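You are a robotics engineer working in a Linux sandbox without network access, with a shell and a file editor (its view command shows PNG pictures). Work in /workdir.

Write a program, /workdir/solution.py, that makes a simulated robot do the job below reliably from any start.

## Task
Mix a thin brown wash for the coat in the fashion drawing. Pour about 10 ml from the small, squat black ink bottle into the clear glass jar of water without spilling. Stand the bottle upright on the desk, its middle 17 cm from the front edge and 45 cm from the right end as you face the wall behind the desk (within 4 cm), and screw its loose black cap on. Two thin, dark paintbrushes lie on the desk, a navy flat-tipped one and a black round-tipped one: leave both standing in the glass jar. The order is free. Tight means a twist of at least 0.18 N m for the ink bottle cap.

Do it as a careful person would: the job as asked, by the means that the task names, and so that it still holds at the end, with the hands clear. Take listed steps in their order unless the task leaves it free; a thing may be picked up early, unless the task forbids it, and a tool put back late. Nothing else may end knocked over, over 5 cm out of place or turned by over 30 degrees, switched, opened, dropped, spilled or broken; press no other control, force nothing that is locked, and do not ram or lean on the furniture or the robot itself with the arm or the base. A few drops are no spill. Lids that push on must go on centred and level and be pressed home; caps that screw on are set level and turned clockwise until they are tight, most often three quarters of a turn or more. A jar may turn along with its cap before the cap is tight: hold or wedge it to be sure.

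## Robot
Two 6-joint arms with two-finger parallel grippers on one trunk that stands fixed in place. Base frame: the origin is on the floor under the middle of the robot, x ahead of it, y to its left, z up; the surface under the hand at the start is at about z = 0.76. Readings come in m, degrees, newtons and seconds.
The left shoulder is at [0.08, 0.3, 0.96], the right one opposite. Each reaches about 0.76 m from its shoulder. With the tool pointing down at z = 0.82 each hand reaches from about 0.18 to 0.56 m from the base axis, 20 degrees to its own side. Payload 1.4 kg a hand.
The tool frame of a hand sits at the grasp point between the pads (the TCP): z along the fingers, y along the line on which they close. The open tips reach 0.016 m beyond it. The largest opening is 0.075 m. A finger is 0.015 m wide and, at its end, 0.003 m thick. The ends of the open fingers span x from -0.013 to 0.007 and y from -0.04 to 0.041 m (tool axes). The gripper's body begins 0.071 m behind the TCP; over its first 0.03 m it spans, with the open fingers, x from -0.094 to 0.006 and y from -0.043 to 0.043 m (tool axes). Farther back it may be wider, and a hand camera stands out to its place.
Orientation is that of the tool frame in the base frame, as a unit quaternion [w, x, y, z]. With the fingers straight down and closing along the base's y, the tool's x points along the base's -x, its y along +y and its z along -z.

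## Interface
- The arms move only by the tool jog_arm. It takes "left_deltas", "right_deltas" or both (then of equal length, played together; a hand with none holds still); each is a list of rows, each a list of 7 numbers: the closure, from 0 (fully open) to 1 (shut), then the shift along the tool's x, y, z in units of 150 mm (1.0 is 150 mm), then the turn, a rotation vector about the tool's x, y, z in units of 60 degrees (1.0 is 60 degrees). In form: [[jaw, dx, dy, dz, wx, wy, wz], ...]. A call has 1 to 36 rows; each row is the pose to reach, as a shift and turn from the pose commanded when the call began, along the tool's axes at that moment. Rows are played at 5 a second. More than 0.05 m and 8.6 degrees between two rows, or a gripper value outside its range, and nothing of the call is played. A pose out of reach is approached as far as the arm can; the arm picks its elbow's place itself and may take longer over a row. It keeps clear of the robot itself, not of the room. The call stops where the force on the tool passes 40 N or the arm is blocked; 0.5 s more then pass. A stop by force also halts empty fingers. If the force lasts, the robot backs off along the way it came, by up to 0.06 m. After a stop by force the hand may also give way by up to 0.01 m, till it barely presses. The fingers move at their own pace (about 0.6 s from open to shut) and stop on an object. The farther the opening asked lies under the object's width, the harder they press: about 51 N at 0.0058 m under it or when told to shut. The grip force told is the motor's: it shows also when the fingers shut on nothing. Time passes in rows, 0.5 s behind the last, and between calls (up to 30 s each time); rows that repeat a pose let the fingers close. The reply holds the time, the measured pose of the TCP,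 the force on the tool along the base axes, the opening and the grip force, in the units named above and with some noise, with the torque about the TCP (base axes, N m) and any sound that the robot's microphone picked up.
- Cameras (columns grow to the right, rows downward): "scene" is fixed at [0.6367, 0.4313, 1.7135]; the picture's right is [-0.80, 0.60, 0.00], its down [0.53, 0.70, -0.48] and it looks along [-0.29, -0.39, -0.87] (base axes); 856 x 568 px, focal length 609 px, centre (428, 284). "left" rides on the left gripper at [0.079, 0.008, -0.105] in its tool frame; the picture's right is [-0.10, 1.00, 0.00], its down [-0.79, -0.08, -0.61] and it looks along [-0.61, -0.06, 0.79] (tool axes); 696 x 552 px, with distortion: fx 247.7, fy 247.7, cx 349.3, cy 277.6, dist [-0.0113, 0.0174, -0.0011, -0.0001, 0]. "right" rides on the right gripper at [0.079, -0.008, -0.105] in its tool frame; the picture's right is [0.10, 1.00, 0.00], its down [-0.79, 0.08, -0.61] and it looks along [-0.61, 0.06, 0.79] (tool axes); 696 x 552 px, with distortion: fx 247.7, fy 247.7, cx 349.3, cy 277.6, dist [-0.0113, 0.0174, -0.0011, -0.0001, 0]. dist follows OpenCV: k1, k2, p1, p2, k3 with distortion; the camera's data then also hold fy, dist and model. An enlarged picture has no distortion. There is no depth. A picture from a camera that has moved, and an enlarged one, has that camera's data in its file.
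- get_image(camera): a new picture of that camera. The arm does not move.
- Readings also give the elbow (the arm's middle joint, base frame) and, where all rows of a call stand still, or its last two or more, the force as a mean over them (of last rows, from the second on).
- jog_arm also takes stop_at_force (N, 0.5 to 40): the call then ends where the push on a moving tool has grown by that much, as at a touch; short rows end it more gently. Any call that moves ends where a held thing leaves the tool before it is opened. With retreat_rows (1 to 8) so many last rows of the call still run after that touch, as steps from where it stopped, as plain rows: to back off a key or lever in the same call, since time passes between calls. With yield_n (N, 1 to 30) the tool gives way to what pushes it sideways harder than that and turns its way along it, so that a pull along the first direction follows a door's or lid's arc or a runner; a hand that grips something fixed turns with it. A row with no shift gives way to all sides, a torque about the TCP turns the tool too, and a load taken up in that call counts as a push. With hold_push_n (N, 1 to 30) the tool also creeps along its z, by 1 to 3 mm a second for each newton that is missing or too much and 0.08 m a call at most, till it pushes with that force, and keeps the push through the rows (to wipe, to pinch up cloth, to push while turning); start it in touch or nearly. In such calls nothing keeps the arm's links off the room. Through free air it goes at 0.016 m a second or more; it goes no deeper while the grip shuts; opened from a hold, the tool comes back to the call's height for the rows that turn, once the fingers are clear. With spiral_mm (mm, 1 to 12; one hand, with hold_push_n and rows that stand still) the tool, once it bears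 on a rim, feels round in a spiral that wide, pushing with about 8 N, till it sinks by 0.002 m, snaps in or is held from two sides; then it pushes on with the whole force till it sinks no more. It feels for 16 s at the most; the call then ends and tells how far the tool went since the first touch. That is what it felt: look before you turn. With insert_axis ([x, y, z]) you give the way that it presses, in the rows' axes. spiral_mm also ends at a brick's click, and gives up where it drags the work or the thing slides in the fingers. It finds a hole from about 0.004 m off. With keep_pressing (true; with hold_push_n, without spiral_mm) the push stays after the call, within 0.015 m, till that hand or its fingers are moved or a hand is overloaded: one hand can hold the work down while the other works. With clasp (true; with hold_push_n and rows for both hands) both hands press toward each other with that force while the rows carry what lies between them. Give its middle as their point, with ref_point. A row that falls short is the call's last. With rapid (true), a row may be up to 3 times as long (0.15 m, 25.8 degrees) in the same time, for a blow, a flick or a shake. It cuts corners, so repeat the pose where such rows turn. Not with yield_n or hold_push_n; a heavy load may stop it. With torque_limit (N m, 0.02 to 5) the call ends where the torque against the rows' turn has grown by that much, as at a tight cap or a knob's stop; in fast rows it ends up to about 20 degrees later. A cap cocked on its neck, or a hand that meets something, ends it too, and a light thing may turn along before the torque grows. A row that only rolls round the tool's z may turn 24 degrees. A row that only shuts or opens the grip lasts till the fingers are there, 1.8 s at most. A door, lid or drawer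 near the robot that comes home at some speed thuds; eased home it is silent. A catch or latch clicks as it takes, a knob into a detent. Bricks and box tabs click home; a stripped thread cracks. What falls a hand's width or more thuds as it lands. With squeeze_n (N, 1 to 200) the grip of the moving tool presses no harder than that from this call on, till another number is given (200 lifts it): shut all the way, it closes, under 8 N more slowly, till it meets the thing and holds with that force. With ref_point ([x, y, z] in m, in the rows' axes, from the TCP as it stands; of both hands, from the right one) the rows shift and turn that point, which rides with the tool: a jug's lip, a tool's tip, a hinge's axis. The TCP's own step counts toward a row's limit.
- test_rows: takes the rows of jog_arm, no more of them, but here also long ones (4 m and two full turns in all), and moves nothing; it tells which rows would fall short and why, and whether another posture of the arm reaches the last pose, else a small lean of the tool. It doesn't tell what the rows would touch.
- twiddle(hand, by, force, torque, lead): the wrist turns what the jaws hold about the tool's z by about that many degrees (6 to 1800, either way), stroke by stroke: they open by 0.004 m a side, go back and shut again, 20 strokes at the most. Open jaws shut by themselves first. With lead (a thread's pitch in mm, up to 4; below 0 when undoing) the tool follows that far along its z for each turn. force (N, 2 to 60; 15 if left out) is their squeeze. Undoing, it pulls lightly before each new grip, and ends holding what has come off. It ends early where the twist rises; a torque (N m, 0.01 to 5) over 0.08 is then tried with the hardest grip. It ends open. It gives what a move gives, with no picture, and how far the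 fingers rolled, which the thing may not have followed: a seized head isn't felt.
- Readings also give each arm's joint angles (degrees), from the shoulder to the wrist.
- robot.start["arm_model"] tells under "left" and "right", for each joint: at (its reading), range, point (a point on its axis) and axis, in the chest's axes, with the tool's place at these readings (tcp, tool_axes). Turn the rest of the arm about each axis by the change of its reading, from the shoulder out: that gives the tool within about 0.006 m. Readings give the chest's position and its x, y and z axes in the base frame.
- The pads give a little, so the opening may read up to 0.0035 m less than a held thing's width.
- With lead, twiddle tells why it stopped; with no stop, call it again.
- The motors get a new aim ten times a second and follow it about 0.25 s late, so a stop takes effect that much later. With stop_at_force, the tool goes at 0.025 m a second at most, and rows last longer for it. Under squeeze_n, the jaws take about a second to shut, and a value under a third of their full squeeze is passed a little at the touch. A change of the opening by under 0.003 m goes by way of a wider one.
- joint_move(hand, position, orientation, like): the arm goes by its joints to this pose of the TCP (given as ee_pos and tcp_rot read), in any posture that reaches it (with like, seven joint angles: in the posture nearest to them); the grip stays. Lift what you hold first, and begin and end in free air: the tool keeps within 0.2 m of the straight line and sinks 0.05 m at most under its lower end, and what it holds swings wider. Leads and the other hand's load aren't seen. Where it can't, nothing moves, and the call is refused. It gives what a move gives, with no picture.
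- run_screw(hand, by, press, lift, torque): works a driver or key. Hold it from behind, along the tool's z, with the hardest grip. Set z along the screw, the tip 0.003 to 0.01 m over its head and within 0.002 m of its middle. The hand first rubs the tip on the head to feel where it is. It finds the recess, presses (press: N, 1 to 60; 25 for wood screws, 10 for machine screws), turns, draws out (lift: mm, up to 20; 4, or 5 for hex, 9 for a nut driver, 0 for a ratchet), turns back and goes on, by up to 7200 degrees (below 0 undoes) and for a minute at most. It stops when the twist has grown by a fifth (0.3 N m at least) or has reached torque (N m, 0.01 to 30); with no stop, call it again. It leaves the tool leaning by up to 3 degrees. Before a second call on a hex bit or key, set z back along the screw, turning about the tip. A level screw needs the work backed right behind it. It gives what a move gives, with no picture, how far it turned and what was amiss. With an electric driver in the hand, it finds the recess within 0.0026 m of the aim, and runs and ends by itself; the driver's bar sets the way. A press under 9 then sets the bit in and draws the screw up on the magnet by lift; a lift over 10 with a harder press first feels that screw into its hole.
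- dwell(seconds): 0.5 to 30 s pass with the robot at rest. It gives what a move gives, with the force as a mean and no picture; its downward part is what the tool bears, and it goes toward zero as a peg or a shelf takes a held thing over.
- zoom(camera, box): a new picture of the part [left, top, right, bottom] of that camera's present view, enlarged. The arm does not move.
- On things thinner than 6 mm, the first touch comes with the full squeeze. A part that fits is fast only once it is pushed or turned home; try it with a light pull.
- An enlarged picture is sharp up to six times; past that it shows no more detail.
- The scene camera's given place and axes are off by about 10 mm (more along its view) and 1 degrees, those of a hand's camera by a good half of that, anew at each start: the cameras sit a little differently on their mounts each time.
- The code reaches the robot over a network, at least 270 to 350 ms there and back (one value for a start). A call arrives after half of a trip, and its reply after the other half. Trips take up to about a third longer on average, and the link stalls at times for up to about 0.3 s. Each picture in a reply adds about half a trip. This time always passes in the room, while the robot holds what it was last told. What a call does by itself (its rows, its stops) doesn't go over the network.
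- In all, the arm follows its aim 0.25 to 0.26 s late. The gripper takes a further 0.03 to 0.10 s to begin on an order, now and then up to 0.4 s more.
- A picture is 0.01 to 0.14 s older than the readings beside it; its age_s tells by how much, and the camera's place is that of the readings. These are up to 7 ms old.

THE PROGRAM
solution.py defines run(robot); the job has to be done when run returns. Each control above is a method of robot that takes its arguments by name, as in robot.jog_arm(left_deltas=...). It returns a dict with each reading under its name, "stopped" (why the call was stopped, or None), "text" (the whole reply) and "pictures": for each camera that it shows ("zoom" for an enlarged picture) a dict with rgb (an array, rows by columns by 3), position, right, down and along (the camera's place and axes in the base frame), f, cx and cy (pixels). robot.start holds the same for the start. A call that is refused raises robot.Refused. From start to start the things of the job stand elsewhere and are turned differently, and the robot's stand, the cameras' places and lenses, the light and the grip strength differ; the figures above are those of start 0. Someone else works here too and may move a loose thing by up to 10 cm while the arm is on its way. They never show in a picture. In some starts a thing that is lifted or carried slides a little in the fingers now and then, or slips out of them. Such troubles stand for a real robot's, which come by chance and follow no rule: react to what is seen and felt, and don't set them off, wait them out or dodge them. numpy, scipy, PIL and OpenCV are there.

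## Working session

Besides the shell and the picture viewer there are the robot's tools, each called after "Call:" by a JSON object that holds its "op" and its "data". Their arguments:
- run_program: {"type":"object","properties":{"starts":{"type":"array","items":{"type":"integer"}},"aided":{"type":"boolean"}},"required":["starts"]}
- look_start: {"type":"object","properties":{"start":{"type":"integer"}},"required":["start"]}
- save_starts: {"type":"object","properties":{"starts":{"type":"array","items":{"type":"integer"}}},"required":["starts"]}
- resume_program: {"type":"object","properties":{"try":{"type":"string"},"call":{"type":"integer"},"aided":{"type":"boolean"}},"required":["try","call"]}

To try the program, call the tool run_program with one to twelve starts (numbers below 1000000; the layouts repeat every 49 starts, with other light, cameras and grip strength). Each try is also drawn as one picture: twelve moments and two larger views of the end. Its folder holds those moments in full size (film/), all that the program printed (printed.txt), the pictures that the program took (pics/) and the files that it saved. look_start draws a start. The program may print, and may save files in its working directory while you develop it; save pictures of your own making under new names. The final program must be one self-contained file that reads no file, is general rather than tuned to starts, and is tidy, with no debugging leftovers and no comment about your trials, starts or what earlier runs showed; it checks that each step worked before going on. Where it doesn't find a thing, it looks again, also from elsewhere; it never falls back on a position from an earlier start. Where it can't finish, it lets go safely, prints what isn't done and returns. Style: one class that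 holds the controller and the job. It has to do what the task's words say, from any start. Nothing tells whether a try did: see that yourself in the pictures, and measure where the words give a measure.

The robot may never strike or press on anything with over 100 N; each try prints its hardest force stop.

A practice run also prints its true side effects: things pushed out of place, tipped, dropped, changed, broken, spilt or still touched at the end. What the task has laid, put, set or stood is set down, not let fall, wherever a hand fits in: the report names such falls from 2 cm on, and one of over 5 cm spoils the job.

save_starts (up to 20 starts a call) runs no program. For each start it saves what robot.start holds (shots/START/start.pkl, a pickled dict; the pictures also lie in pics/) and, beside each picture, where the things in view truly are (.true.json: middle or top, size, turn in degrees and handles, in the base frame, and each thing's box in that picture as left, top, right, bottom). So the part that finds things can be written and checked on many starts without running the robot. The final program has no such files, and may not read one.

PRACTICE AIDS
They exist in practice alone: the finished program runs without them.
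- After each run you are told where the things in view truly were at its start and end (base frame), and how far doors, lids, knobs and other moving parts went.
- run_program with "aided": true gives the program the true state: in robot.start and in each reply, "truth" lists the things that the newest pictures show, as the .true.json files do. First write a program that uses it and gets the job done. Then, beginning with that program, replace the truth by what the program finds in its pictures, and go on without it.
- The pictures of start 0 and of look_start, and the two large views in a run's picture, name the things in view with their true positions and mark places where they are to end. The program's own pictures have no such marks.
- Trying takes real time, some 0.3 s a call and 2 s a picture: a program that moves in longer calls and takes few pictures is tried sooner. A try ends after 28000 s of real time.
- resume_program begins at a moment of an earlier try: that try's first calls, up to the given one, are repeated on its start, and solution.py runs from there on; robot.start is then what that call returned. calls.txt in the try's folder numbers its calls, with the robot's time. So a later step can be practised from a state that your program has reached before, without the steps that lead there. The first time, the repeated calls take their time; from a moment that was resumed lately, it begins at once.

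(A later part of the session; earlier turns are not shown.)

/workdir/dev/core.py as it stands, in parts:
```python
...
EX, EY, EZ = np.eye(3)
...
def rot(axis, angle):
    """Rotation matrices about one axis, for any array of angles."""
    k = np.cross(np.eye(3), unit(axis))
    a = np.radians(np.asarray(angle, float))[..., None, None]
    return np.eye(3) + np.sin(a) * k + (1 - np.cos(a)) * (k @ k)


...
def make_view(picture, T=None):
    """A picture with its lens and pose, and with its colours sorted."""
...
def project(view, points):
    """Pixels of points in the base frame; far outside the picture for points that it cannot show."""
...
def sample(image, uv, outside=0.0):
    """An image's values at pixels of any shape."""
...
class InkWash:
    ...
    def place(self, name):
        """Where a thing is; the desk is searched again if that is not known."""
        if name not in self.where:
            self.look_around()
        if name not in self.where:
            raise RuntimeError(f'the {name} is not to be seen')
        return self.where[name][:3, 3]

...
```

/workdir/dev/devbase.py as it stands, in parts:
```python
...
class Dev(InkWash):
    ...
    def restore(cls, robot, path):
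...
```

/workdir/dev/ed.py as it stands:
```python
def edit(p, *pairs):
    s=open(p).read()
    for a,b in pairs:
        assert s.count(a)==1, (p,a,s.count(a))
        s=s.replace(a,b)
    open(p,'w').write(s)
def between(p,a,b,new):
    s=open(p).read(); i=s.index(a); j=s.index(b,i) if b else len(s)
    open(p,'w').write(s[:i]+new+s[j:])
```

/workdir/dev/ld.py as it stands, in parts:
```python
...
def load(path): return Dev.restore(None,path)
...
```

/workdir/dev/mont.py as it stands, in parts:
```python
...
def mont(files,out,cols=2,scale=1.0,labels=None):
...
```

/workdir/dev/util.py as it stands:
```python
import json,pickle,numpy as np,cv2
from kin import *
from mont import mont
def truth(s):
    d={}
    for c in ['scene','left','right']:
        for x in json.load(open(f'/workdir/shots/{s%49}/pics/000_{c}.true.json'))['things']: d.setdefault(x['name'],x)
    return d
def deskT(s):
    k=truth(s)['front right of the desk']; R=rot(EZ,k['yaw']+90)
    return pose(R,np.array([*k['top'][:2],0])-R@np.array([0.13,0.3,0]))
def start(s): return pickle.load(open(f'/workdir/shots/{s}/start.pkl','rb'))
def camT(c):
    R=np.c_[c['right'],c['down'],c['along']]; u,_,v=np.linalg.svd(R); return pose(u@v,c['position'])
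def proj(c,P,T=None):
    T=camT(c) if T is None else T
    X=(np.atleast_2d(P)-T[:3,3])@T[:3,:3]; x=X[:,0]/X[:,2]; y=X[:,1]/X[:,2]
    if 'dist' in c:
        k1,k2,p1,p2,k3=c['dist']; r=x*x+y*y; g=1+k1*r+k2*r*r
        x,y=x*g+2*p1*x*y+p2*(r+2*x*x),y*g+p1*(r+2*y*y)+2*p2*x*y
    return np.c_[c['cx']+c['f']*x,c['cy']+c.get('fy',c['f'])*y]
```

```bash
cd /workdir && f() { grep -v '^DUMP\|^  \|^Traceback\|^RuntimeError\|let_go\| press ' runs/017_start$1/printed.txt | cut -c1-${2:-170}; }; for s in 4 5 23 13 25 43; do echo == $s; f $s | grep -n 'stock\|tip (\|held\|Trouble\|STOPPED\|SOUND\|jar moved' | sed -n 1,17p | cut -c1-175; done
```

```text
== 4
1:[58 125s] stock {'jar': [0.506, 0.094, 0.76], 'bottle': [0.498, -0.368, 0.76], 'cap': [0.72, -0.003, 0.76], 'black brush': [0.456, 0.223, 0.762], 'navy brush': [0.472, 0.
4:[59 125s] jar moved 0.8 [0.507 0.093 0.76 ] ([0.503, 0.09, 0.814], 42.0, 0)
9:[77 172s] close right bottle held sup 0.89 [-0.4 -0.1  0.7] [0.  0.3 0. ] at [ 0.498 -0.368  0.79 ] tilt 0.3 ([0.49, -0.372, 0.812], 77.0, 0)
10:[79 179s] jar moved 0.1 [0.507 0.093 0.76 ] ([0.503, 0.09, 0.814], 42.0, 0)
11:[80 179s] close right bottle held sup 0.86 [-0.5 -0.1  0.8] [0.  0.3 0. ] at [ 0.404 -0.009  0.88 ] tilt 0.8 ([0.401, -0.012, 0.904], -161.0, 0)
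12:[81 185s] tip (np.float64(7.5), 55, 0.6) 54.6 lip [  7.5   1.1 150.5]
13:[82 185s] close right bottle held sup 0.89 [-0.4 -0.1  0.5] [0.  0.3 0. ] at [0.558 0.1   0.89 ] tilt 54.3 ([0.535, 0.095, 0.905], -152.0, 54)
14:[83 189s] tip (np.float64(7.5), 70, 0.3) 69.7 lip [  8.8   1.3 145.8]
15:[85 203s] tip (np.float64(7.5), 82, 0.06) 82.0 lip [  7.2   1.5 138.5]
16:[86 203s] close right bottle held sup 0.98 [-0.6 -0.1  0.7] [0.  0.5 0. ] at [0.561 0.101 0.901] tilt 81.5 ([0.535, 0.093, 0.907], -116.0, 82)
17:[88 214s] tip (np.float64(7.5), 90.5, 0.06) 90.2 lip [  7.3   0.2 128.3]
18:[90 227s] tip (np.float64(7.5), 0, 0.6) 0.7 lip [-111.8 -101.   161.7]
20:[91 227s] close right bottle held sup 0.86 [-0.6 -0.1  0.8] [0.  0.4 0. ] at [ 0.403 -0.007  0.874] tilt 1.0 ([0.4, -0.01, 0.898], -160.0, 1)
21:[93 231s] close right bottle held sup 0.86 [-0.6 -0.1  0.8] [0.  0.5 0. ] at [ 0.453 -0.196  0.794] tilt 0.9 ([0.448, -0.198, 0.818], -148.0, 1)
26:[104 246s] jar moved 1.3 [0.505 0.093 0.76 ] ([0.503, 0.09, 0.814], 42.0, 0)
29:Trouble: the cap is not where it was.
32:[171 398s] stock {'jar': [0.556, 0.651, 0.76], 'bottle': [0.454, -0.195, 0.76], 'black brush': [0.455, 0.223, 0.762], 'navy brush': [0.472, 0.023, 0.762]} level 0.8227 ca
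== 5
1:[58 122s] stock {'jar': [0.478, -0.129, 0.76], 'bottle': [0.728, -0.222, 0.76], 'cap': [0.645, 0.148, 0.76], 'black brush': [0.299, 0.122, 0.762], 'navy brush': [0.452, -
5:[59 122s] jar moved 0.7 [ 0.477 -0.128  0.76 ] ([0.483, -0.129, 0.814], 174.0, 0)
11:[76 175s] close right bottle held sup 0.70 [-1.5  0.2  0.5] [-0.1  0.5  0. ] at [ 0.717 -0.222  0.779] tilt 1.2 ([0.721, -0.224, 0.802], -180.0, 1)
12:[78 184s] close right bottle held sup 0.72 [-2.2  0.1  0.5] [-0.   0.7 -0. ] at [0.377 0.141 0.79 ] tilt 0.8 ([0.381, 0.14, 0.814], -180.0, 1)
15:[91 208s] jar moved 0.1 [ 0.477 -0.128  0.76 ] ([0.483, -0.129, 0.814], 174.0, 0)
20:[111 237s] close left bottle held sup 0.86 [ 0.1 -0.2 -0.5] [ 0. -0.  0.] at [0.387 0.138 0.79 ] tilt 0.8 ([0.393, 0.137, 0.813], 180.0, 1)
21:[113 245s] jar moved 0.2 [ 0.477 -0.128  0.76 ] ([0.483, -0.129, 0.814], 174.0, 0)
22:[114 245s] close left bottle held sup 0.85 [ 0.2 -0.2 -0.9] [0.  0.2 0. ] at [ 0.384 -0.015  0.877] tilt 0.8 ([0.391, -0.014, 0.902], -52.0, 0)
23:[115 250s] tip (np.float64(-7.5), 55, 0.6) 54.3 lip [  8.6  -0.5 148.3]
24:[116 250s] close left bottle held sup 0.89 [ 0.3 -0.2 -1. ] [ 0.  0. -0.] at [ 0.531 -0.135  0.888] tilt 54.2 ([0.517, -0.133, 0.902], -68.0, 54)
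25:[117 255s] tip (np.float64(-7.5), 70, 0.3) 69.5 lip [  7.1  -1.8 144.2]
26:[121 271s] tip (np.float64(-7.5), 82, 0.06) 82.1 lip [  9.2  -0.9 140.5]
27:[122 271s] close left bottle held sup 0.89 [ 0.5 -0.2 -1. ] [ 0.  -0.3 -0. ] at [ 0.536 -0.136  0.904] tilt 82.3 ([0.52, -0.132, 0.909], -90.0, 82)
28:[124 282s] tip (np.float64(-7.5), 90.5, 0.06) 90.2 lip [  7.2   0.6 128.9]
29:[126 296s] tip (np.float64(-7.5), 0, 0.6) 0.5 lip [-103.7  111.8  164.5]
31:[127 296s] close left bottle held sup 0.85 [ 0.2 -0.2 -0.8] [0.  0.1 0. ] at [ 0.383 -0.018  0.876] tilt 0.6 ([0.389, -0.017, 0.899], -53.0, 0)
32:[129 298s] close left bottle held sup 0.82 [-0.1 -0.2 -1. ] [0.  0.7 0. ] at [ 0.336 -0.029  0.793] tilt 1.4 ([0.344, -0.028, 0.818], -75.0, 1)
== 23
1:[59 133s] stock {'jar': [0.418, 0.115, 0.76], 'bottle': [0.39, -0.325, 0.76], 'cap': [0.611, 0.04, 0.76], 'black brush': [0.35, 0.268, 0.762], 'navy brush': [0.366, 0.069
4:[60 133s] jar moved 1.3 [0.418 0.116 0.76 ] ([0.422, 0.117, 0.814], -177.0, 0)
9:[73 179s] close right bottle held sup 0.87 [-0.5 -0.1 -0.5] [ 0.   0.5 -0. ] at [ 0.389 -0.324  0.789] tilt 0.8 ([0.395, -0.323, 0.813], 180.0, 1)
10:[79 199s] jar moved 1.0 [0.418 0.115 0.76 ] ([0.422, 0.117, 0.814], -177.0, 0)
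11:[80 199s] close right bottle held sup 0.86 [-0.6 -0.  -0.2] [0.  0.1 0. ] at [0.362 0.035 0.879] tilt 0.3 ([0.367, 0.036, 0.903], -56.0, 0)
12:[81 204s] tip (np.float64(15.0), 55, 0.6) 54.4 lip [  7.4   2.1 150.2]
13:[82 204s] close right bottle held sup 0.86 [-0.5 -0.  -0.5] [ 0.   0.3 -0. ] at [0.469 0.128 0.889] tilt 54.1 ([0.453, 0.125, 0.903], -63.0, 55)
14:[83 208s] tip (np.float64(15.0), 70, 0.3) 69.9 lip [  6.9   0.3 143.4]
15:[88 225s] tip (np.float64(15.0), 82, 0.06) 81.4 lip [  6.5   1.7 134.9]
16:[89 225s] close right bottle held sup 0.62 [-0.9 -0.1  0. ] [ 0.  -0.4  0. ] at [0.472 0.129 0.896] tilt 81.8 ([0.454, 0.124, 0.902], -72.0, 82)
17:[91 237s] tip (np.float64(15.0), 90.5, 0.06) 90.5 lip [  7.8   1.4 128.5]
18:[93 250s] tip (np.float64(15.0), 0, 0.6) 0.3 lip [-63.8 -79.5 167.3]
20:[94 250s] close right bottle held sup 0.86 [-0.7 -0.  -0.2] [0.  0.3 0. ] at [0.363 0.037 0.879] tilt 0.2 ([0.368, 0.039, 0.904], -55.0, 1)
21:[96 255s] close right bottle held sup 0.88 [-0.7 -0.  -0.4] [-0.   0.5 -0. ] at [ 0.378 -0.152  0.789] tilt 1.2 ([0.383, -0.15, 0.813], 0.0, 1)
25:[106 275s] jar moved 2.8 [0.417 0.112 0.76 ] ([0.422, 0.117, 0.814], -177.0, 0)
31:[123 302s] close left cap held sup 0.70 [1.7 0.  1.4] [-0.   0.6 -0. ] at [0.599 0.047 0.778] tilt 1.8 ([0.603, 0.049, 0.784], -91.0, 179)
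32:[125 310s] close left cap held sup 1.00 [ 1.4 -0.  -0.4] [-0.  -0.6 -0. ] at [ 0.525 -0.023  0.881] tilt 76.5 ([0.531, -0.015, 0.881], -33.0, 77)
== 13
1:[59 136s] stock {'jar': [0.395, 0.034, 0.76], 'bottle': [0.398, -0.29, 0.76], 'cap': [0.607, 0.089, 0.76], 'black brush': [0.339, 0.318, 0.762], 'navy brush': [0.36, 0.11
4:[64 170s] jar moved 1.2 [0.395 0.033 0.76 ] ([0.403, 0.037, 0.814], 73.0, 0)
9:[80 192s] close right bottle held sup 0.85 [-0.2  0.1  0.5] [-0.   0.6 -0. ] at [ 0.399 -0.292  0.789] tilt 0.6 ([0.407, -0.291, 0.812], -84.0, 1)
10:[87 219s] jar moved 1.3 [0.394 0.034 0.76 ] ([0.403, 0.037, 0.814], 73.0, 0)
11:[88 219s] close right bottle held sup 0.85 [ 0.4 -0.   5. ] [ 0.   1.2 -0. ] at [ 0.329 -0.012  0.88 ] tilt 1.6 ([0.337, -0.01, 0.903], 145.0, 2)
12:[89 224s] tip (np.float64(120.0), 55, 0.6) 54.8 lip [ -6.4   8.3 156.9]
13:[90 224s] close right bottle held sup 0.89 [-0.2  0.  -0.2] [ 0.   0.5 -0. ] at [0.365 0.081 0.897] tilt 54.3 ([0.381, 0.066, 0.911], 161.0, 55)
14:[91 227s] tip (np.float64(120.0), 70, 0.3) 69.7 lip [ -4.5   5.6 145.4]
15:[99 242s] tip (np.float64(120.0), 82, 0.06) 81.5 lip [ -5.7   7.9 135.4]
16:[100 242s] close right bottle held sup 0.00 [0. 0. 0.] [0. 0. 0.] at [0.363 0.084 0.898] tilt 81.5 ([0.382, 0.064, 0.902], -170.0, 80)
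17:[101 249s] tip (np.float64(120.0), 90.5, 0.06) 90.1 lip [ -4.9   5.4 129.4]
18:[103 260s] tip (np.float64(120.0), 0, 0.6) 0.8 lip [-60.8 -52.5 163.5]
20:[104 260s] close right bottle held sup 0.87 [-0.6 -0.   1.1] [0.  0.9 0. ] at [ 0.328 -0.011  0.877] tilt 1.5 ([0.336, -0.009, 0.899], 146.0, 2)
21:[107 271s] close right bottle held sup 0.82 [2.1 0.  0.7] [-0.   1.1  0. ] at [ 0.363 -0.124  0.792] tilt 1.2 ([0.372, -0.124, 0.817], -9.0, 8)
25:[123 308s] jar moved 0.4 [0.394 0.034 0.76 ] ([0.403, 0.037, 0.814], 73.0, 0)
31:[148 342s] close left cap held sup 0.70 [0.6 0.  0.2] [-0.   0.3 -0. ] at [0.596 0.094 0.781] tilt 0.9 ([0.603, 0.097, 0.787], -89.0, 179)
32:[150 349s] close left cap held sup 1.00 [ 0.6 -0.1 -0.2] [ 0.  -0.4 -0. ] at [0.503 0.017 0.89 ] tilt 73.6 ([0.512, 0.026, 0.889], -17.0, 74)
== 25
1:[83 182s] stock {'jar': [0.432, 0.073, 0.76], 'bottle': [0.427, -0.298, 0.76], 'cap': [0.621, -0.011, 0.76], 'black brush': [0.36, 0.218, 0.762]} level 0.8224 cap z 1.0
4:[88 215s] jar moved 2.0 [0.431 0.072 0.76 ] ([0.425, 0.076, 0.814], 72.0, 0)
9:[99 231s] close right bottle held sup 0.85 [-1.8  0.1  0.5] [-0.   1.1  0. ] at [ 0.426 -0.296  0.79 ] tilt 1.3 ([0.421, -0.294, 0.813], -171.0, 0)
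10:[105 249s] jar moved 0.7 [0.431 0.072 0.76 ] ([0.425, 0.076, 0.814], 72.0, 0)
11:[106 249s] close right bottle held sup 0.84 [-1.8  0.   0.8] [-0.   0.9  0. ] at [0.385 0.001 0.879] tilt 0.8 ([0.381, 0.003, 0.903], -92.0, 0)
12:[107 254s] tip (np.float64(-30.0), 55, 0.6) 54.4 lip [  5.7  -5.2 146.7]
13:[108 254s] close right bottle held sup 0.86 [-2.   0.   0.9] [0.  1.1 0. ] at [0.474 0.045 0.885] tilt 53.3 ([0.453, 0.058, 0.9], -99.0, 54)
14:[109 257s] tip (np.float64(-30.0), 70, 0.3) 69.7 lip [  7.1  -3.4 147.8]
15:[112 267s] tip (np.float64(-30.0), 82, 0.06) 81.6 lip [  6.9  -2.9 137.6]
16:[113 267s] close right bottle held sup 0.86 [-1.9  0.   1.1] [ 0.   0.8 -0. ] at [0.479 0.046 0.898] tilt 80.9 ([0.455, 0.06, 0.904], -114.0, 81)
17:[114 273s] tip (np.float64(-30.0), 90.5, 0.06) 90.7 lip [  7.   -4.5 122.3]
18:[116 285s] tip (np.float64(-30.0), 0, 0.6) 0.7 lip [-57.4 -64.6 162.1]
20:[117 285s] close right bottle held sup 0.84 [-2.3 -0.   1.1] [0.  1.1 0. ] at [0.38  0.004 0.875] tilt 1.4 ([0.376, 0.006, 0.899], -83.0, 1)
21:[119 291s] close right bottle held sup 0.83 [-0.3  0.  -0.2] [ 0.   0.6 -0. ] at [ 0.399 -0.199  0.789] tilt 0.9 ([0.394, -0.196, 0.813], 17.0, 1)
25:[133 326s] jar moved 1.5 [0.433 0.071 0.76 ] ([0.425, 0.076, 0.814], 72.0, 0)
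31:[157 359s] close left cap held sup 1.00 [ 0.9 -0.1  0.9] [-0.  -0.2 -0. ] at [ 0.611 -0.005  0.783] tilt 0.3 ([0.604, -0.001, 0.79], -90.0, 179)
32:[159 366s] close left cap held sup 0.97 [ 0.4 -0.  -0.1] [-0.  -0.1  0. ] at [0.538 0.104 0.895] tilt 81.2 ([0.529, 0.113, 0.897], 3.0, 81)
== 43
1:[57 129s] stock {'jar': [0.308, 0.211, 0.76], 'bottle': [0.445, 0.237, 0.76], 'cap': [0.474, 0.464, 0.76], 'black brush': [0.128, 0.44, 0.762], 'navy brush': [0.279, 0.31
4:[58 129s] jar moved 0.5 [0.308 0.211 0.76 ] ([0.311, 0.211, 0.814], -176.0, 0)
9:[71 173s] close left bottle held sup 0.71 [-0.2 -0.1  0.7] [ 0.   0.4 -0. ] at [0.443 0.237 0.788] tilt 0.8 ([0.445, 0.237, 0.811], -33.0, 1)
10:[73 178s] jar moved 0.1 [0.308 0.211 0.76 ] ([0.311, 0.211, 0.814], -176.0, 0)
11:[74 178s] close left bottle held sup 0.76 [-0.2 -0.   0.5] [ 0.   0.7 -0. ] at [0.236 0.22  0.877] tilt 0.6 ([0.24, 0.22, 0.9], -15.0, 0)
12:[75 183s] tip (np.float64(-82.5), 55, 0.6) 54.8 lip [  0.2  -8.9 154.2]
13:[76 183s] close left bottle held sup 0.71 [-0.3 -0.1  0.5] [ 0.   0.8 -0. ] at [0.313 0.158 0.894] tilt 54.0 ([0.315, 0.177, 0.908], -6.0, 54)
14:[77 186s] tip (np.float64(-82.5), 70, 0.3) 69.5 lip [  1.   -8.5 145.4]
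15:[78 194s] tip (np.float64(-82.5), 82, 0.06) 81.4 lip [  0.4  -7.9 134.8]
16:[79 194s] close left bottle held sup 0.47 [-0.9 -0.2  0.3] [ 0.1 -0.3  0. ] at [0.314 0.155 0.896] tilt 81.7 ([0.315, 0.178, 0.899], 4.0, 81)
17:[80 203s] tip (np.float64(-82.5), 90.5, 0.06) 90.2 lip [  0.5  -7.5 128.9]
18:[82 215s] tip (np.float64(-82.5), 0, 0.6) 0.3 lip [-75.1  19.8 164.6]
20:[83 215s] close left bottle held sup 0.79 [-1.6 -0.   0.6] [0.  1.1 0. ] at [0.233 0.223 0.877] tilt 1.1 ([0.237, 0.221, 0.9], -12.0, 1)
21:[85 222s] close left bottle held sup 0.73 [-2.3 -0.1  0.9] [0.  0.6 0. ] at [0.415 0.172 0.794] tilt 0.7 ([0.42, 0.172, 0.818], 78.0, 1)
26:[101 254s] jar moved 8.0 [0.306 0.203 0.76 ] ([0.311, 0.211, 0.814], -176.0, 0)
32:[112 271s] close left cap held sup 0.74 [ 1.3 -0.1  0.1] [-0.   0.3  0. ] at [0.465 0.464 0.784] tilt 0.8 ([0.466, 0.465, 0.79], -45.0, 179)
33:[114 277s] close left cap held sup 1.00 [ 0.8 -0.  -0.3] [-0.  -0.5 -0. ] at [0.519 0.13  0.87 ] tilt 81.7 ([0.522, 0.138, 0.87], -12.0, 81)
```

View /workdir/runs/017_start23/film.png

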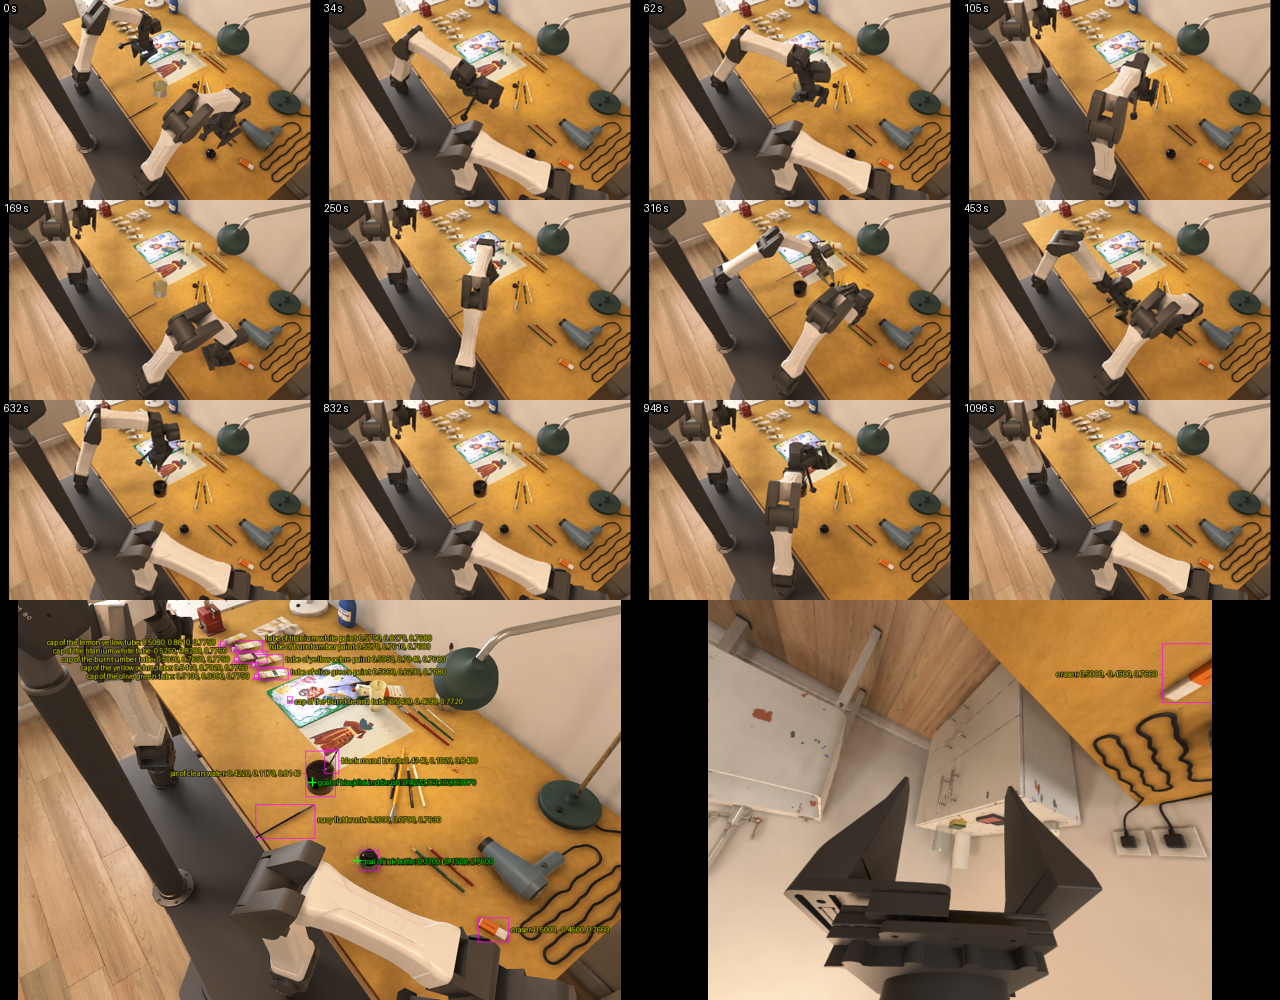

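```bash
cd /workdir && ls runs/017_start23/pics | head -150 | tr '\n' ' '; echo; sed -n 84,108p runs/017_start23/calls.txt; ls runs/017_start23/film; cat dev/mont.py
```

```text
000_left.json 000_left.png 000_right.json 000_right.png 000_scene.json 000_scene.png 009_scene.json 009_scene.png 010_zoom.json 010_zoom.png 011_zoom.json 011_zoom.png 012_zoom.json 012_zoom.png 013_zoom.json 013_zoom.png 014_zoom.json 014_zoom.png 015_zoom.json 015_zoom.png 019_left.json 019_left.png 023_left.json 023_left.png 027_left.json 027_left.png 031_left.json 031_left.png 035_left.json 035_left.png 041_left.json 041_left.png 045_left.json 045_left.png 052_right.json 052_right.png 056_right.json 056_right.png 060_right.json 060_right.png 064_right.json 064_right.png 068_right.json 068_right.png 072_right.json 072_right.png 076_right.json 076_right.png 079_zoom.json 079_zoom.png 083_right.json 083_right.png 084_zoom.json 084_zoom.png 089_zoom.json 089_zoom.png 095_zoom.json 095_zoom.png 097_zoom.json 097_zoom.png 101_left.json 101_left.png 103_zoom.json 103_zoom.png 106_zoom.json 106_zoom.png 114_zoom.json 114_zoom.png 121_zoom.json 121_zoom.png 123_zoom.json 123_zoom.png 132_zoom.json 132_zoom.png 134_zoom.json 134_zoom.png 142_left.json 142_left.png 143_zoom.json 143_zoom.png 146_zoom.json 146_zoom.png 153_zoom.json 153_zoom.png 155_zoom.json 155_zoom.png 158_zoom.json 158_zoom.png 176_zoom.json 176_zoom.png 177_right.json 177_right.png 178_zoom.json 178_zoom.png 181_zoom.json 181_zoom.png 182_zoom.json 182_zoom.png 201_right.json 201_right.png 202_zoom.json 202_zoom.png 204_zoom.json 204_zoom.png 216_zoom.json 216_zoom.png 218_zoom.json 218_zoom.png 222_left.json 222_left.png 223_zoom.json 223_zoom.png 228_right.json 228_right.png 229_zoom.json 229_zoom.png 231_zoom.json 231_zoom.png 281_zoom.json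 281_zoom.png 285_zoom.json 285_zoom.png 289_left.json 289_left.png 290_zoom.json 290_zoom.png 307_zoom.json 307_zoom.png 310_zoom.json 310_zoom.png 317_left.json 317_left.png 319_zoom.json 319_zoom.png 320_zoom.json 320_zoom.png 323_left.json 323_left.png 329_right.json 329_right.png 330_zoom.json 330_zoom.png 355_zoom.json 355_zoom.png 356_zoom.json 356_zoom.png 357_zoom.json 357_zoom.png 358_zoom.json 358_zoom.png 
84 209.4 s jog_arm
85 210.5 s jog_arm
86 211.6 s jog_arm
87 218.4 s jog_arm
88 225.1 s jog_arm
89 225.4 s zoom
90 231.1 s jog_arm
91 236.6 s jog_arm
92 242.5 s dwell
93 250.3 s jog_arm
94 250.7 s zoom
95 255.1 s jog_arm
96 255.5 s zoom
97 257.6 s jog_arm
98 259.5 s jog_arm
99 261.2 s jog_arm
100 262.6 s jog_arm
101 264.5 s jog_arm
102 266.0 s jog_arm
103 268.3 s jog_arm
104 268.7 s zoom
105 275.2 s jog_arm
106 275.6 s zoom
107 282.3 s jog_arm
108 283.3 s jog_arm
00_0s.png
01_34s.png
02_62s.png
03_105s.png
04_169s.png
05_250s.png
06_316s.png
07_453s.png
08_632s.png
09_832s.png
10_948s.png
11_1096s.png
import sys,cv2,numpy as np
def mont(files,out,cols=2,scale=1.0,labels=None):
    ims=[]
    for i,f in enumerate(files):
        im=cv2.imread(f) if isinstance(f,str) else f
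        if scale!=1: im=cv2.resize(im,None,fx=scale,fy=scale,interpolation=cv2.INTER_AREA if scale<1 else cv2.INTER_CUBIC)
        im=np.ascontiguousarray(im)
        lab=labels[i] if labels else (f[-28:] if isinstance(f,str) else str(i))
        cv2.putText(im,lab,(4,14),cv2.FONT_HERSHEY_SIMPLEX,0.45,(0,255,255),1,cv2.LINE_AA)
        ims.append(im)
    H=max(i.shape[0] for i in ims);W=max(i.shape[1] for i in ims)
    rows=(len(ims)+cols-1)//cols
    M=np.zeros((rows*H,cols*W,3),np.uint8)
    for k,im in enumerate(ims):
        r,c=divmod(k,cols); M[r*H:r*H+im.shape[0],c*W:c*W+im.shape[1]]=im
    cv2.imwrite(out,M)
if __name__=='__main__':
    mont(sys.argv[4:],sys.argv[1],int(sys.argv[2]),float(sys.argv[3]))
```

```bash
cd /workdir && cat > dev/t20.py <<'E'
# jar crops after the pour, from each run's scene zooms
from ld import *
import glob, json, re, sys
from mont import mont
ims, labs = [], []
for d in sorted(glob.glob('runs/%s_start*' % sys.argv[1])):
    txt = open(d + '/printed.txt').read()
    jar = np.array(eval(re.search(r"'jar': (\[.*?\])", txt).group(1)))
    got = []
    for f in sorted(glob.glob(d + '/pics/*_zoom.json')):
        m = json.load(open(f))
        if m['position'][2] < 1.3: continue
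        im = cv2.imread(f[:-4] + 'png')
        X = np.array([m['right'], m['down'], m['along']]) @ (jar + 0.06 * EZ - m['position'])
        uv = np.array([m['cx'], m['cy']]) + m['f'] * X[:2] / X[2]
        r = m['f'] * 0.1 / X[2]
        if np.abs(uv - (428, 284)).max() < 90 and r > 95:
            got.append((f, cv2.resize(cv2.getRectSubPix(im, (int(2 * r), int(2 * r)), tuple(uv)), (300, 300))))
    print(d, [g[0][-13:-10] for g in got])
    tp = [g for g in got if int(g[0][-13:-10]) > 110][:1] or got[-1:]
    for f, im in tp: ims.append(im); labs.append(d[5:] + ' ' + f[-13:-10])
mont(ims, 'view/a.png', 4, 1, labs)
E
cat runs/017_start23/pics/143_zoom.json | head -c 600; dev/py dev/t20.py 017
```

```text
{"position": [0.5471, 0.1864, 0.862], "right": [0.9183, 0.3899, 0.0694], "down": [0.0032, -0.1826, 0.9832], "along": [0.396, -0.9026, -0.169], "f": 1479.2, "cx": 331.7, "cy": 839.3, "age_s": 0.126}runs/017_start1 ['079', '119', '147', '171']
runs/017_start13 ['079', '107', '148', '270', '331', '365', '388']
runs/017_start2 ['079', '103', '132', '212', '282', '338', '369', '394', '409', '433']
runs/017_start23 ['079', '097', '134', '218', '285', '310', '319', '320']
runs/017_start25 ['107', '127', '160', '247', '301', '325', '339', '345']
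runs/017_start4 ['076', '100', '130']
runs/017_start43 ['076', '094', '123', '178', '249', '314', '340', '350']
runs/017_start5 ['078', '117', '142', '171', '251']
```

View /workdir/view/a.png

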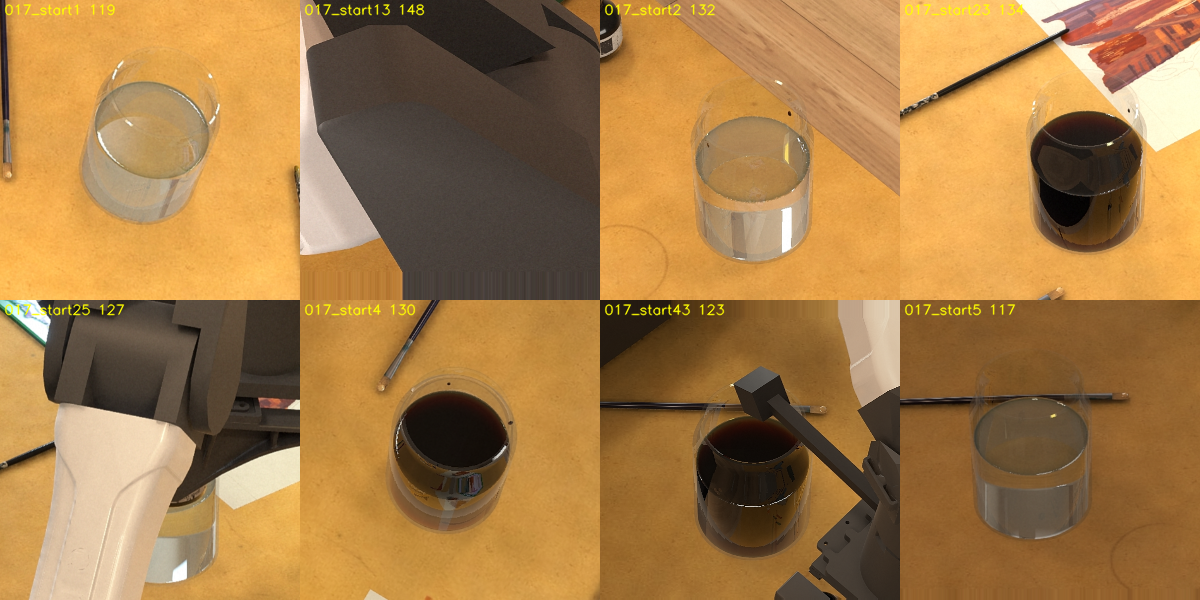

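```bash
cd /workdir && python3 - <<'E'
import sys; sys.path.insert(0,'dev')
from ed import *
edit('dev/t20.py', ("    tp = [g for g in got if int(g[0][-13:-10]) > 110][:1] or got[-1:]\n", "    want = dict(a.split(':') for a in sys.argv[2:]); tp = [g for g in got if g[0][-13:-10] in want.get(d.split('start')[1], '')]\n"))
E
dev/py dev/t20.py 017 1:079,171 2:079,212,394,433 13:079,270,331 25:107,247,301 5:078,171,251 4:076 >/dev/null
```

```text
(no output)
```

View /workdir/view/a.png

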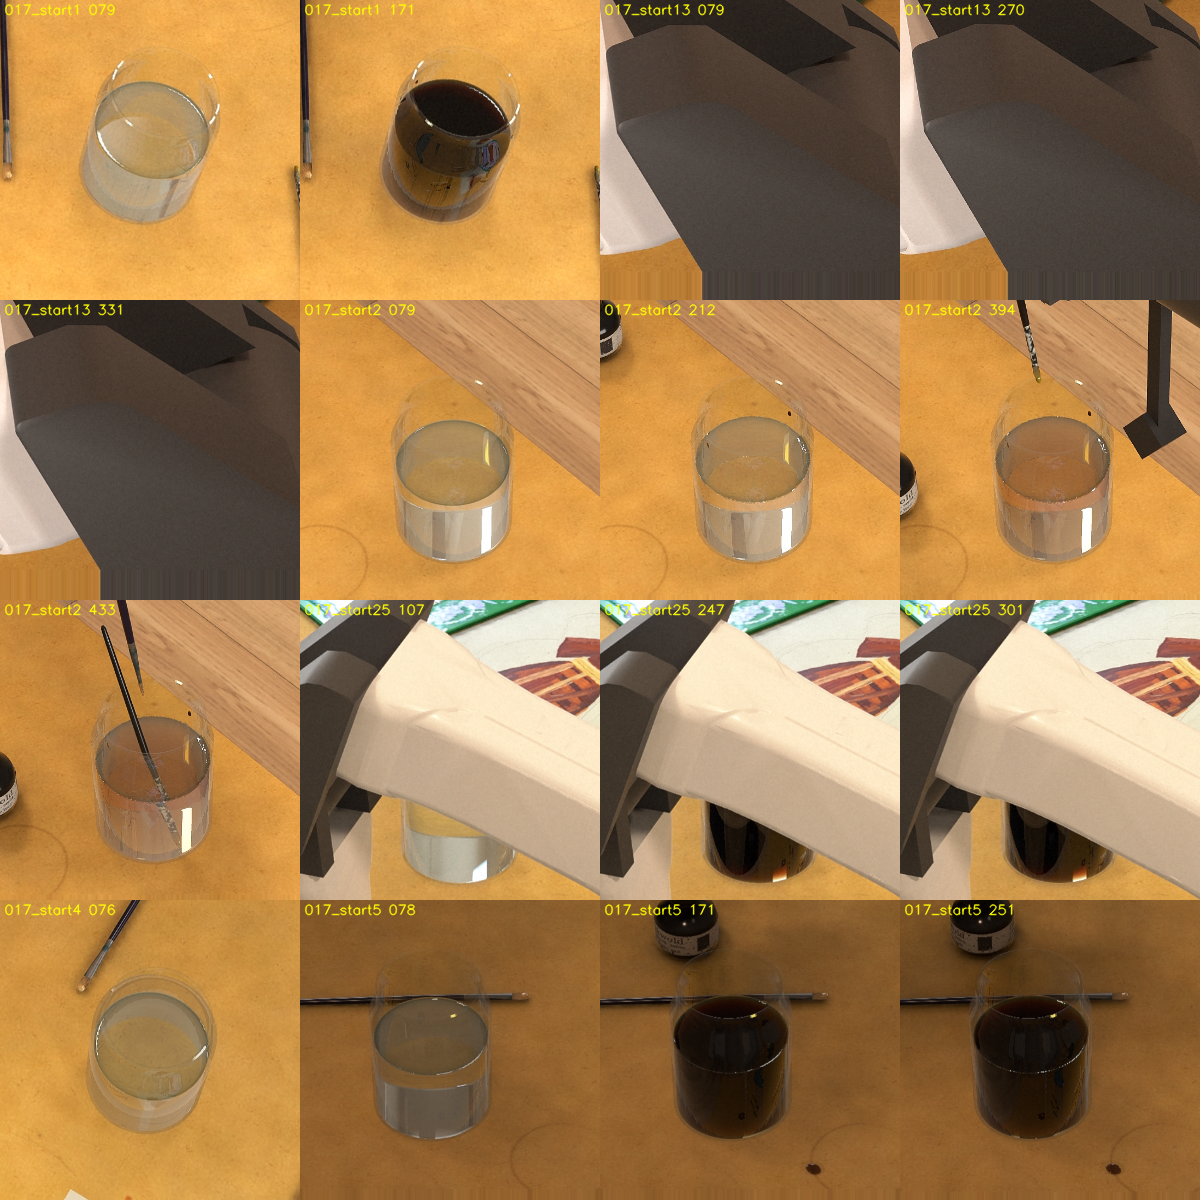

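```bash
cd /workdir && ls runs/017_start2/c0*bottl* runs/017_start5/c1[12]* runs/017_start4/c08* runs/017_start23/c08* runs/017_start43/c07* runs/017_start13/c10* | tr '\n' ' '; dev/py dev/mont.py view/a.png 4 0.45 runs/017_start2/c087_0_bottl.png runs/017_start5/c122_0_bottl.png runs/017_start4/c086_0_bottl.png runs/017_start23/c089_0_bottl.png runs/017_start43/c079_0_bottl.png runs/017_start13/c100_0_bottl.png runs/017_start1/c125_0_bottl.png runs/017_start25/c113_0_bottl.png
```

```text
runs/017_start13/c100_0_bottl.png runs/017_start13/c104_0_bottl.png runs/017_start13/c107_0_bottl.png runs/017_start2/c064_0_bottl.png runs/017_start2/c067_0_bottl.png runs/017_start2/c078_0_bottl.png runs/017_start2/c081_0_bottl.png runs/017_start2/c083_0_bottl.png runs/017_start2/c087_0_bottl.png runs/017_start2/c092_0_bottl.png runs/017_start2/c094_0_bottl.png runs/017_start23/c080_0_bottl.png runs/017_start23/c082_0_bottl.png runs/017_start23/c089_0_bottl.png runs/017_start4/c080_0_bottl.png runs/017_start4/c082_0_bottl.png runs/017_start4/c086_0_bottl.png runs/017_start43/c071_0_bottl.png runs/017_start43/c074_0_bottl.png runs/017_start43/c076_0_bottl.png runs/017_start43/c079_0_bottl.png runs/017_start5/c111_0_bottl.png runs/017_start5/c114_0_bottl.png runs/017_start5/c116_0_bottl.png runs/017_start5/c122_0_bottl.png runs/017_start5/c127_0_bottl.png runs/017_start5/c129_0_bottl.png 
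```

View /workdir/view/a.png

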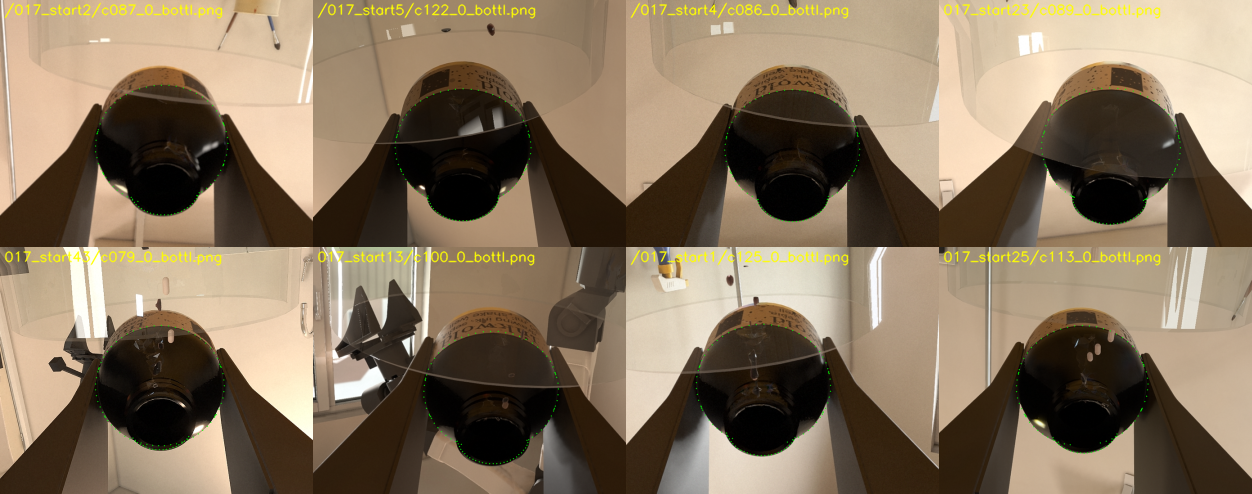

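```bash
cd /workdir && cat > dev/t21.py <<'E'
# top-down pictures around the jar after the pour, pour direction to the left; args: run start:pic:height ...
from ld import *
import glob, json, re, sys
from mont import mont
ims, labs = [], []
for a in sys.argv[2:]:
    s, n, h = a.split(':')
    d = 'runs/%s_start%s' % (sys.argv[1], s)
    txt = open(d + '/printed.txt').read()
    heading = float(re.search(r"tip \(np.float64\((.*?)\)", txt).group(1))
    job, _ = Dev.restore(None, sorted(glob.glob(d + '/pour*.pkl'))[0])
    jar = job.place('jar')
    f = glob.glob(d + '/pics/%s_*.json' % n)[0]; m = json.load(open(f)); m['rgb'] = cv2.imread(f[:-4] + 'png')
    v = make_view(m, job.scene)
    x, y = np.meshgrid(np.arange(-200, 200) * 0.0007, np.arange(200, -200, -1) * 0.0007)
    P = jar + np.stack([x, y, 0 * x + float(h) / 1000], -1) @ rot(EZ, heading).T
    im = np.ascontiguousarray(sample(m['rgb'], project(v, P)).astype(np.uint8))
    im = np.clip(im * (170 / np.median(im[..., 2][im[..., 2] > 0])), 0, 255).astype(np.uint8)
    cv2.circle(im, (200, 200), 2, (0, 255, 0), -1); cv2.circle(im, (200, 200), int(0.031 / 0.0007), (0, 255, 0), 1)
    ims.append(im); labs.append(a + ' h%.0f' % heading)
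mont(ims, 'view/a.png', 4, 1, labs)
E
cat dev/ld.py | head -30; dev/py dev/t21.py 017 5:171:0 4:130:0 23:134:0 2:212:0 5:171:108 4:130:108 23:134:108 2:212:108 1:171:108 43:178:108 1:171:0 43:178:0
```

```text
import sys,pickle; sys.path.insert(0,'/workdir/dev')
import numpy as np, cv2
from util import start,deskT,truth,mont
from core import *
np.set_printoptions(precision=2,suppress=True,linewidth=200)
exec(open('/workdir/dev/devbase.py').read())
def load(path): return Dev.restore(None,path)
def qs(r,hand):
    j,s=r[hand+'_joint angles'],SIDE[hand]
    return np.array([-s*j[0],j[1],j[3],j[4],-s*(j[5]-90),-s*j[6]])
SURVEYS={0:'007',9:'007',2:'012',15:'012',19:'012',24:'012',32:'012',35:'012',43:'012',47:'012'}
def survey(s): return load(f'/workdir/runs/{SURVEYS[s]}_start{s}/survey.pkl')
def crop(v,c,half,size=240,marks=None):
    uv=project(v,c); k=size/2/(v.f*half/max((c-v.T[:3,3])@v.T[:3,2],0.02))
    M=np.array([[k,0,size/2-k*uv[0]],[0,k,size/2-k*uv[1]]]); im=cv2.warpAffine(v.rgb[...,::-1].copy(),M,(size,size),flags=cv2.INTER_CUBIC)
    if marks is not None:
        for p in marks: cv2.circle(im,tuple(int(x) for x in np.clip((p-uv)*k+size/2,-99,9999)),1,(0,255,0),-1)
    return im
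def seeing(views,c,n=5):
    return sorted([v for v in views if np.all((project(v,c)>20)&(project(v,c)<np.array(v.rgb.shape[1::-1])-20)) and sample(v.clear,project(v,c[None]))[0]>0.5],key=lambda v:np.linalg.norm(v.T[:3,3]-c)/v.f)[:n]
def gauge(s,ex):
    E,ok=find_desk([ex['whole']]+ex['tiles']+ex['views']); return shifted(E,E[:3,:3]@(0,0.0025,0))@inv(deskT(s))
_truth=truth
def truth(s):
    t=_truth(s); D=deskT(s); yaw=turn_of(D[:3,:3])[2]
    for n,c,a in (('ink bottle cap',(0.414,0.642,0.766),-90),('navy flat brush',(0.069,0.67,0.763),-90),('black round brush',(0.23,0.87,0.763),90),
                  ('navy fine liner',(0.406,0.61,0.765),-48),('charcoal pencil',(0.428,0.568,0.764),-37)):
        t.setdefault(n,dict(centre=apply(D,np.array(c)),yaw=a+yaw))
    return t
def fatten(v):
```

View /workdir/view/a.png

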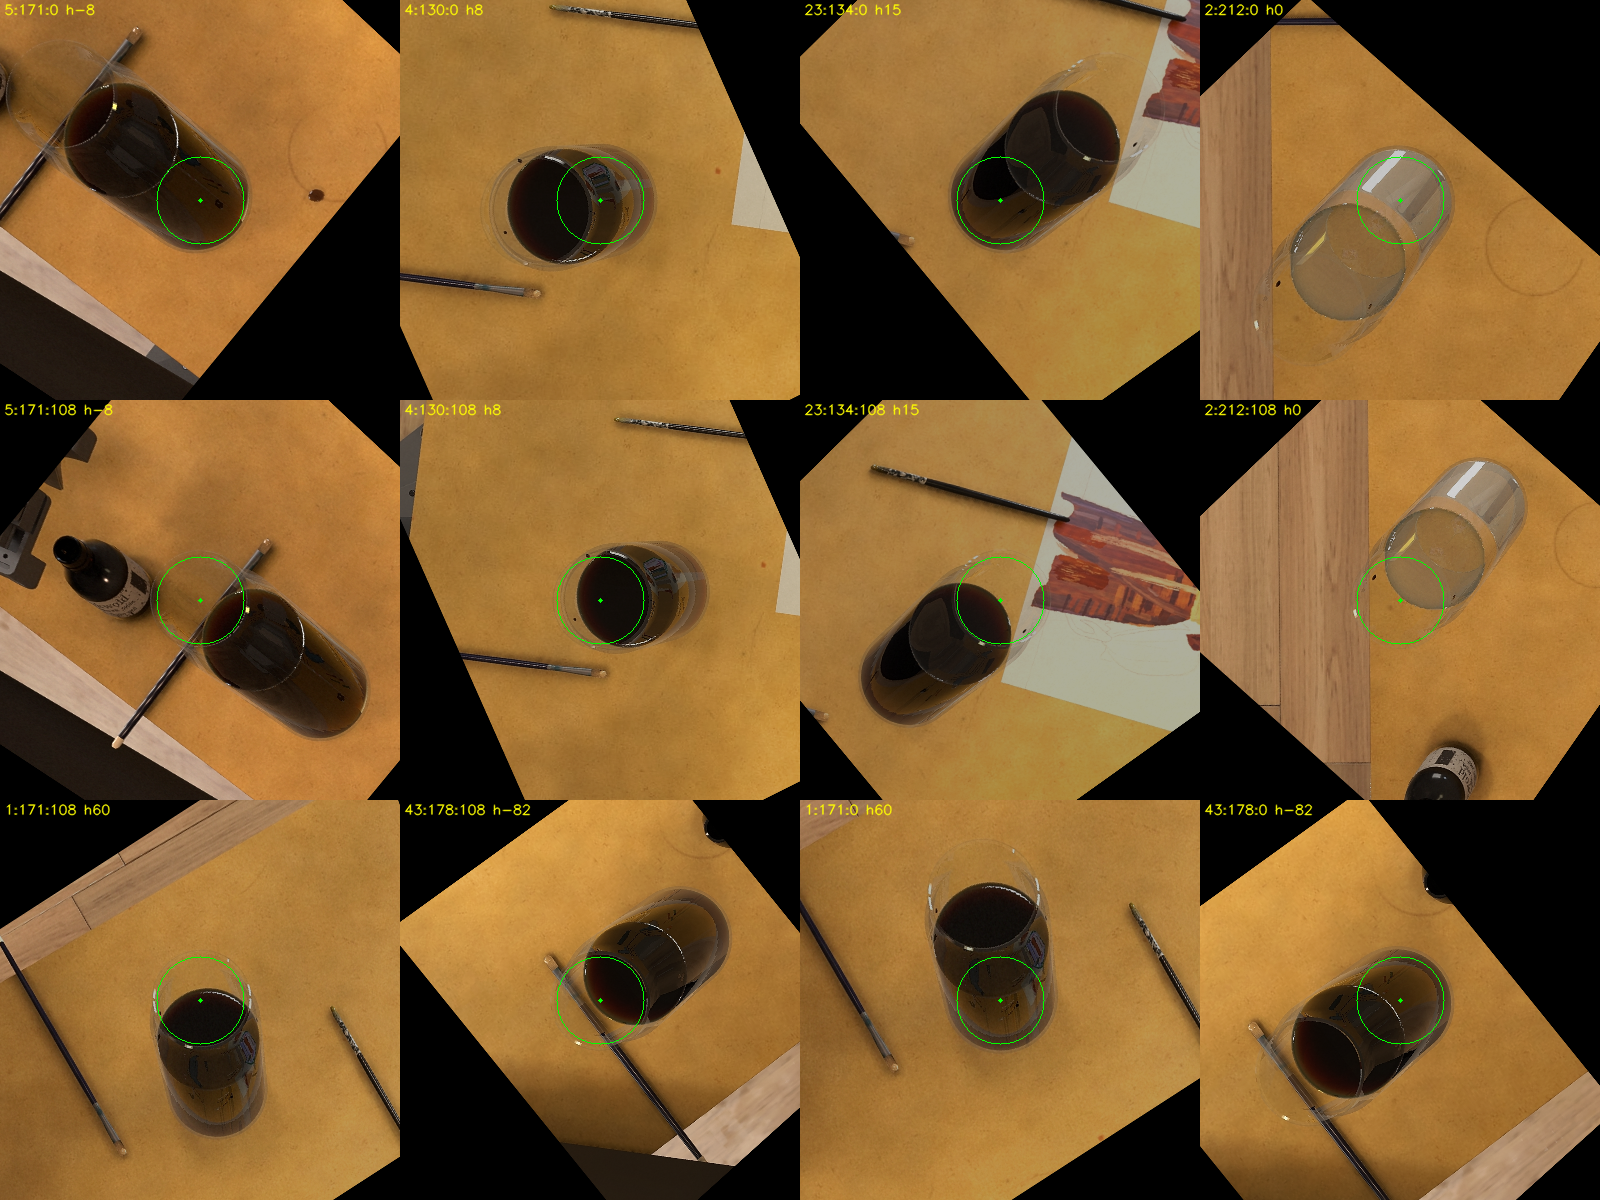

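```bash
cd /workdir && cat > dev/t22.py <<'E'
# before / after top-down mosaics from the scene tiles; pour direction to the left
from ld import *
import glob, json, re, sys
from mont import mont
ims, labs = [], []
for s in sys.argv[2:]:
    d = 'runs/%s_start%s' % (sys.argv[1], s)
    txt = open(d + '/printed.txt').read()
    heading = float(re.search(r"tip \(np.float64\((.*?)\)", txt).group(1))
    job, _ = Dev.restore(None, sorted(glob.glob(d + '/pour*.pkl'))[0])
    jar = job.place('jar')
    fs = [f for f in sorted(glob.glob(d + '/pics/*_zoom.json')) if json.load(open(f))['position'][2] > 1.3]
    n = np.array([int(f[-13:-10]) for f in fs])
    runs = np.split(np.arange(len(n)), 1 + np.nonzero(np.diff(n) > 1)[0]); runs = [r for r in runs if len(r) >= 4]
    x, y = np.meshgrid(np.arange(-260, 260) * 0.001, np.arange(260, -260, -1) * 0.001)
    P = jar + np.stack([x, y, 0 * x], -1) @ rot(EZ, heading).T
    out = []
    for r in (runs[0], runs[-1]):
        tot, cnt = 0, 0
        for k in r:
            m = json.load(open(fs[k])); m['rgb'] = cv2.imread(fs[k][:-4] + 'png'); v = make_view(m, job.scene)
            w = sample(v.clear, project(v, P))[..., None] > 0.99; tot = tot + w * sample(m['rgb'], project(v, P)); cnt = cnt + w
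        im = tot / np.maximum(cnt, 1); out.append(np.clip(im * (170 / np.median(im[..., 2][im[..., 2] > 0])), 0, 255))
    diff = np.clip(128 + 3 * (out[1] - out[0]), 0, 255)
    for im in (*out, diff): ims.append(im.astype(np.uint8)); labs.append(s)
mont(ims, 'view/a.png', 3, 1, labs)
E
dev/py dev/t22.py 017 4 5 23
```

```text
(no output)
```

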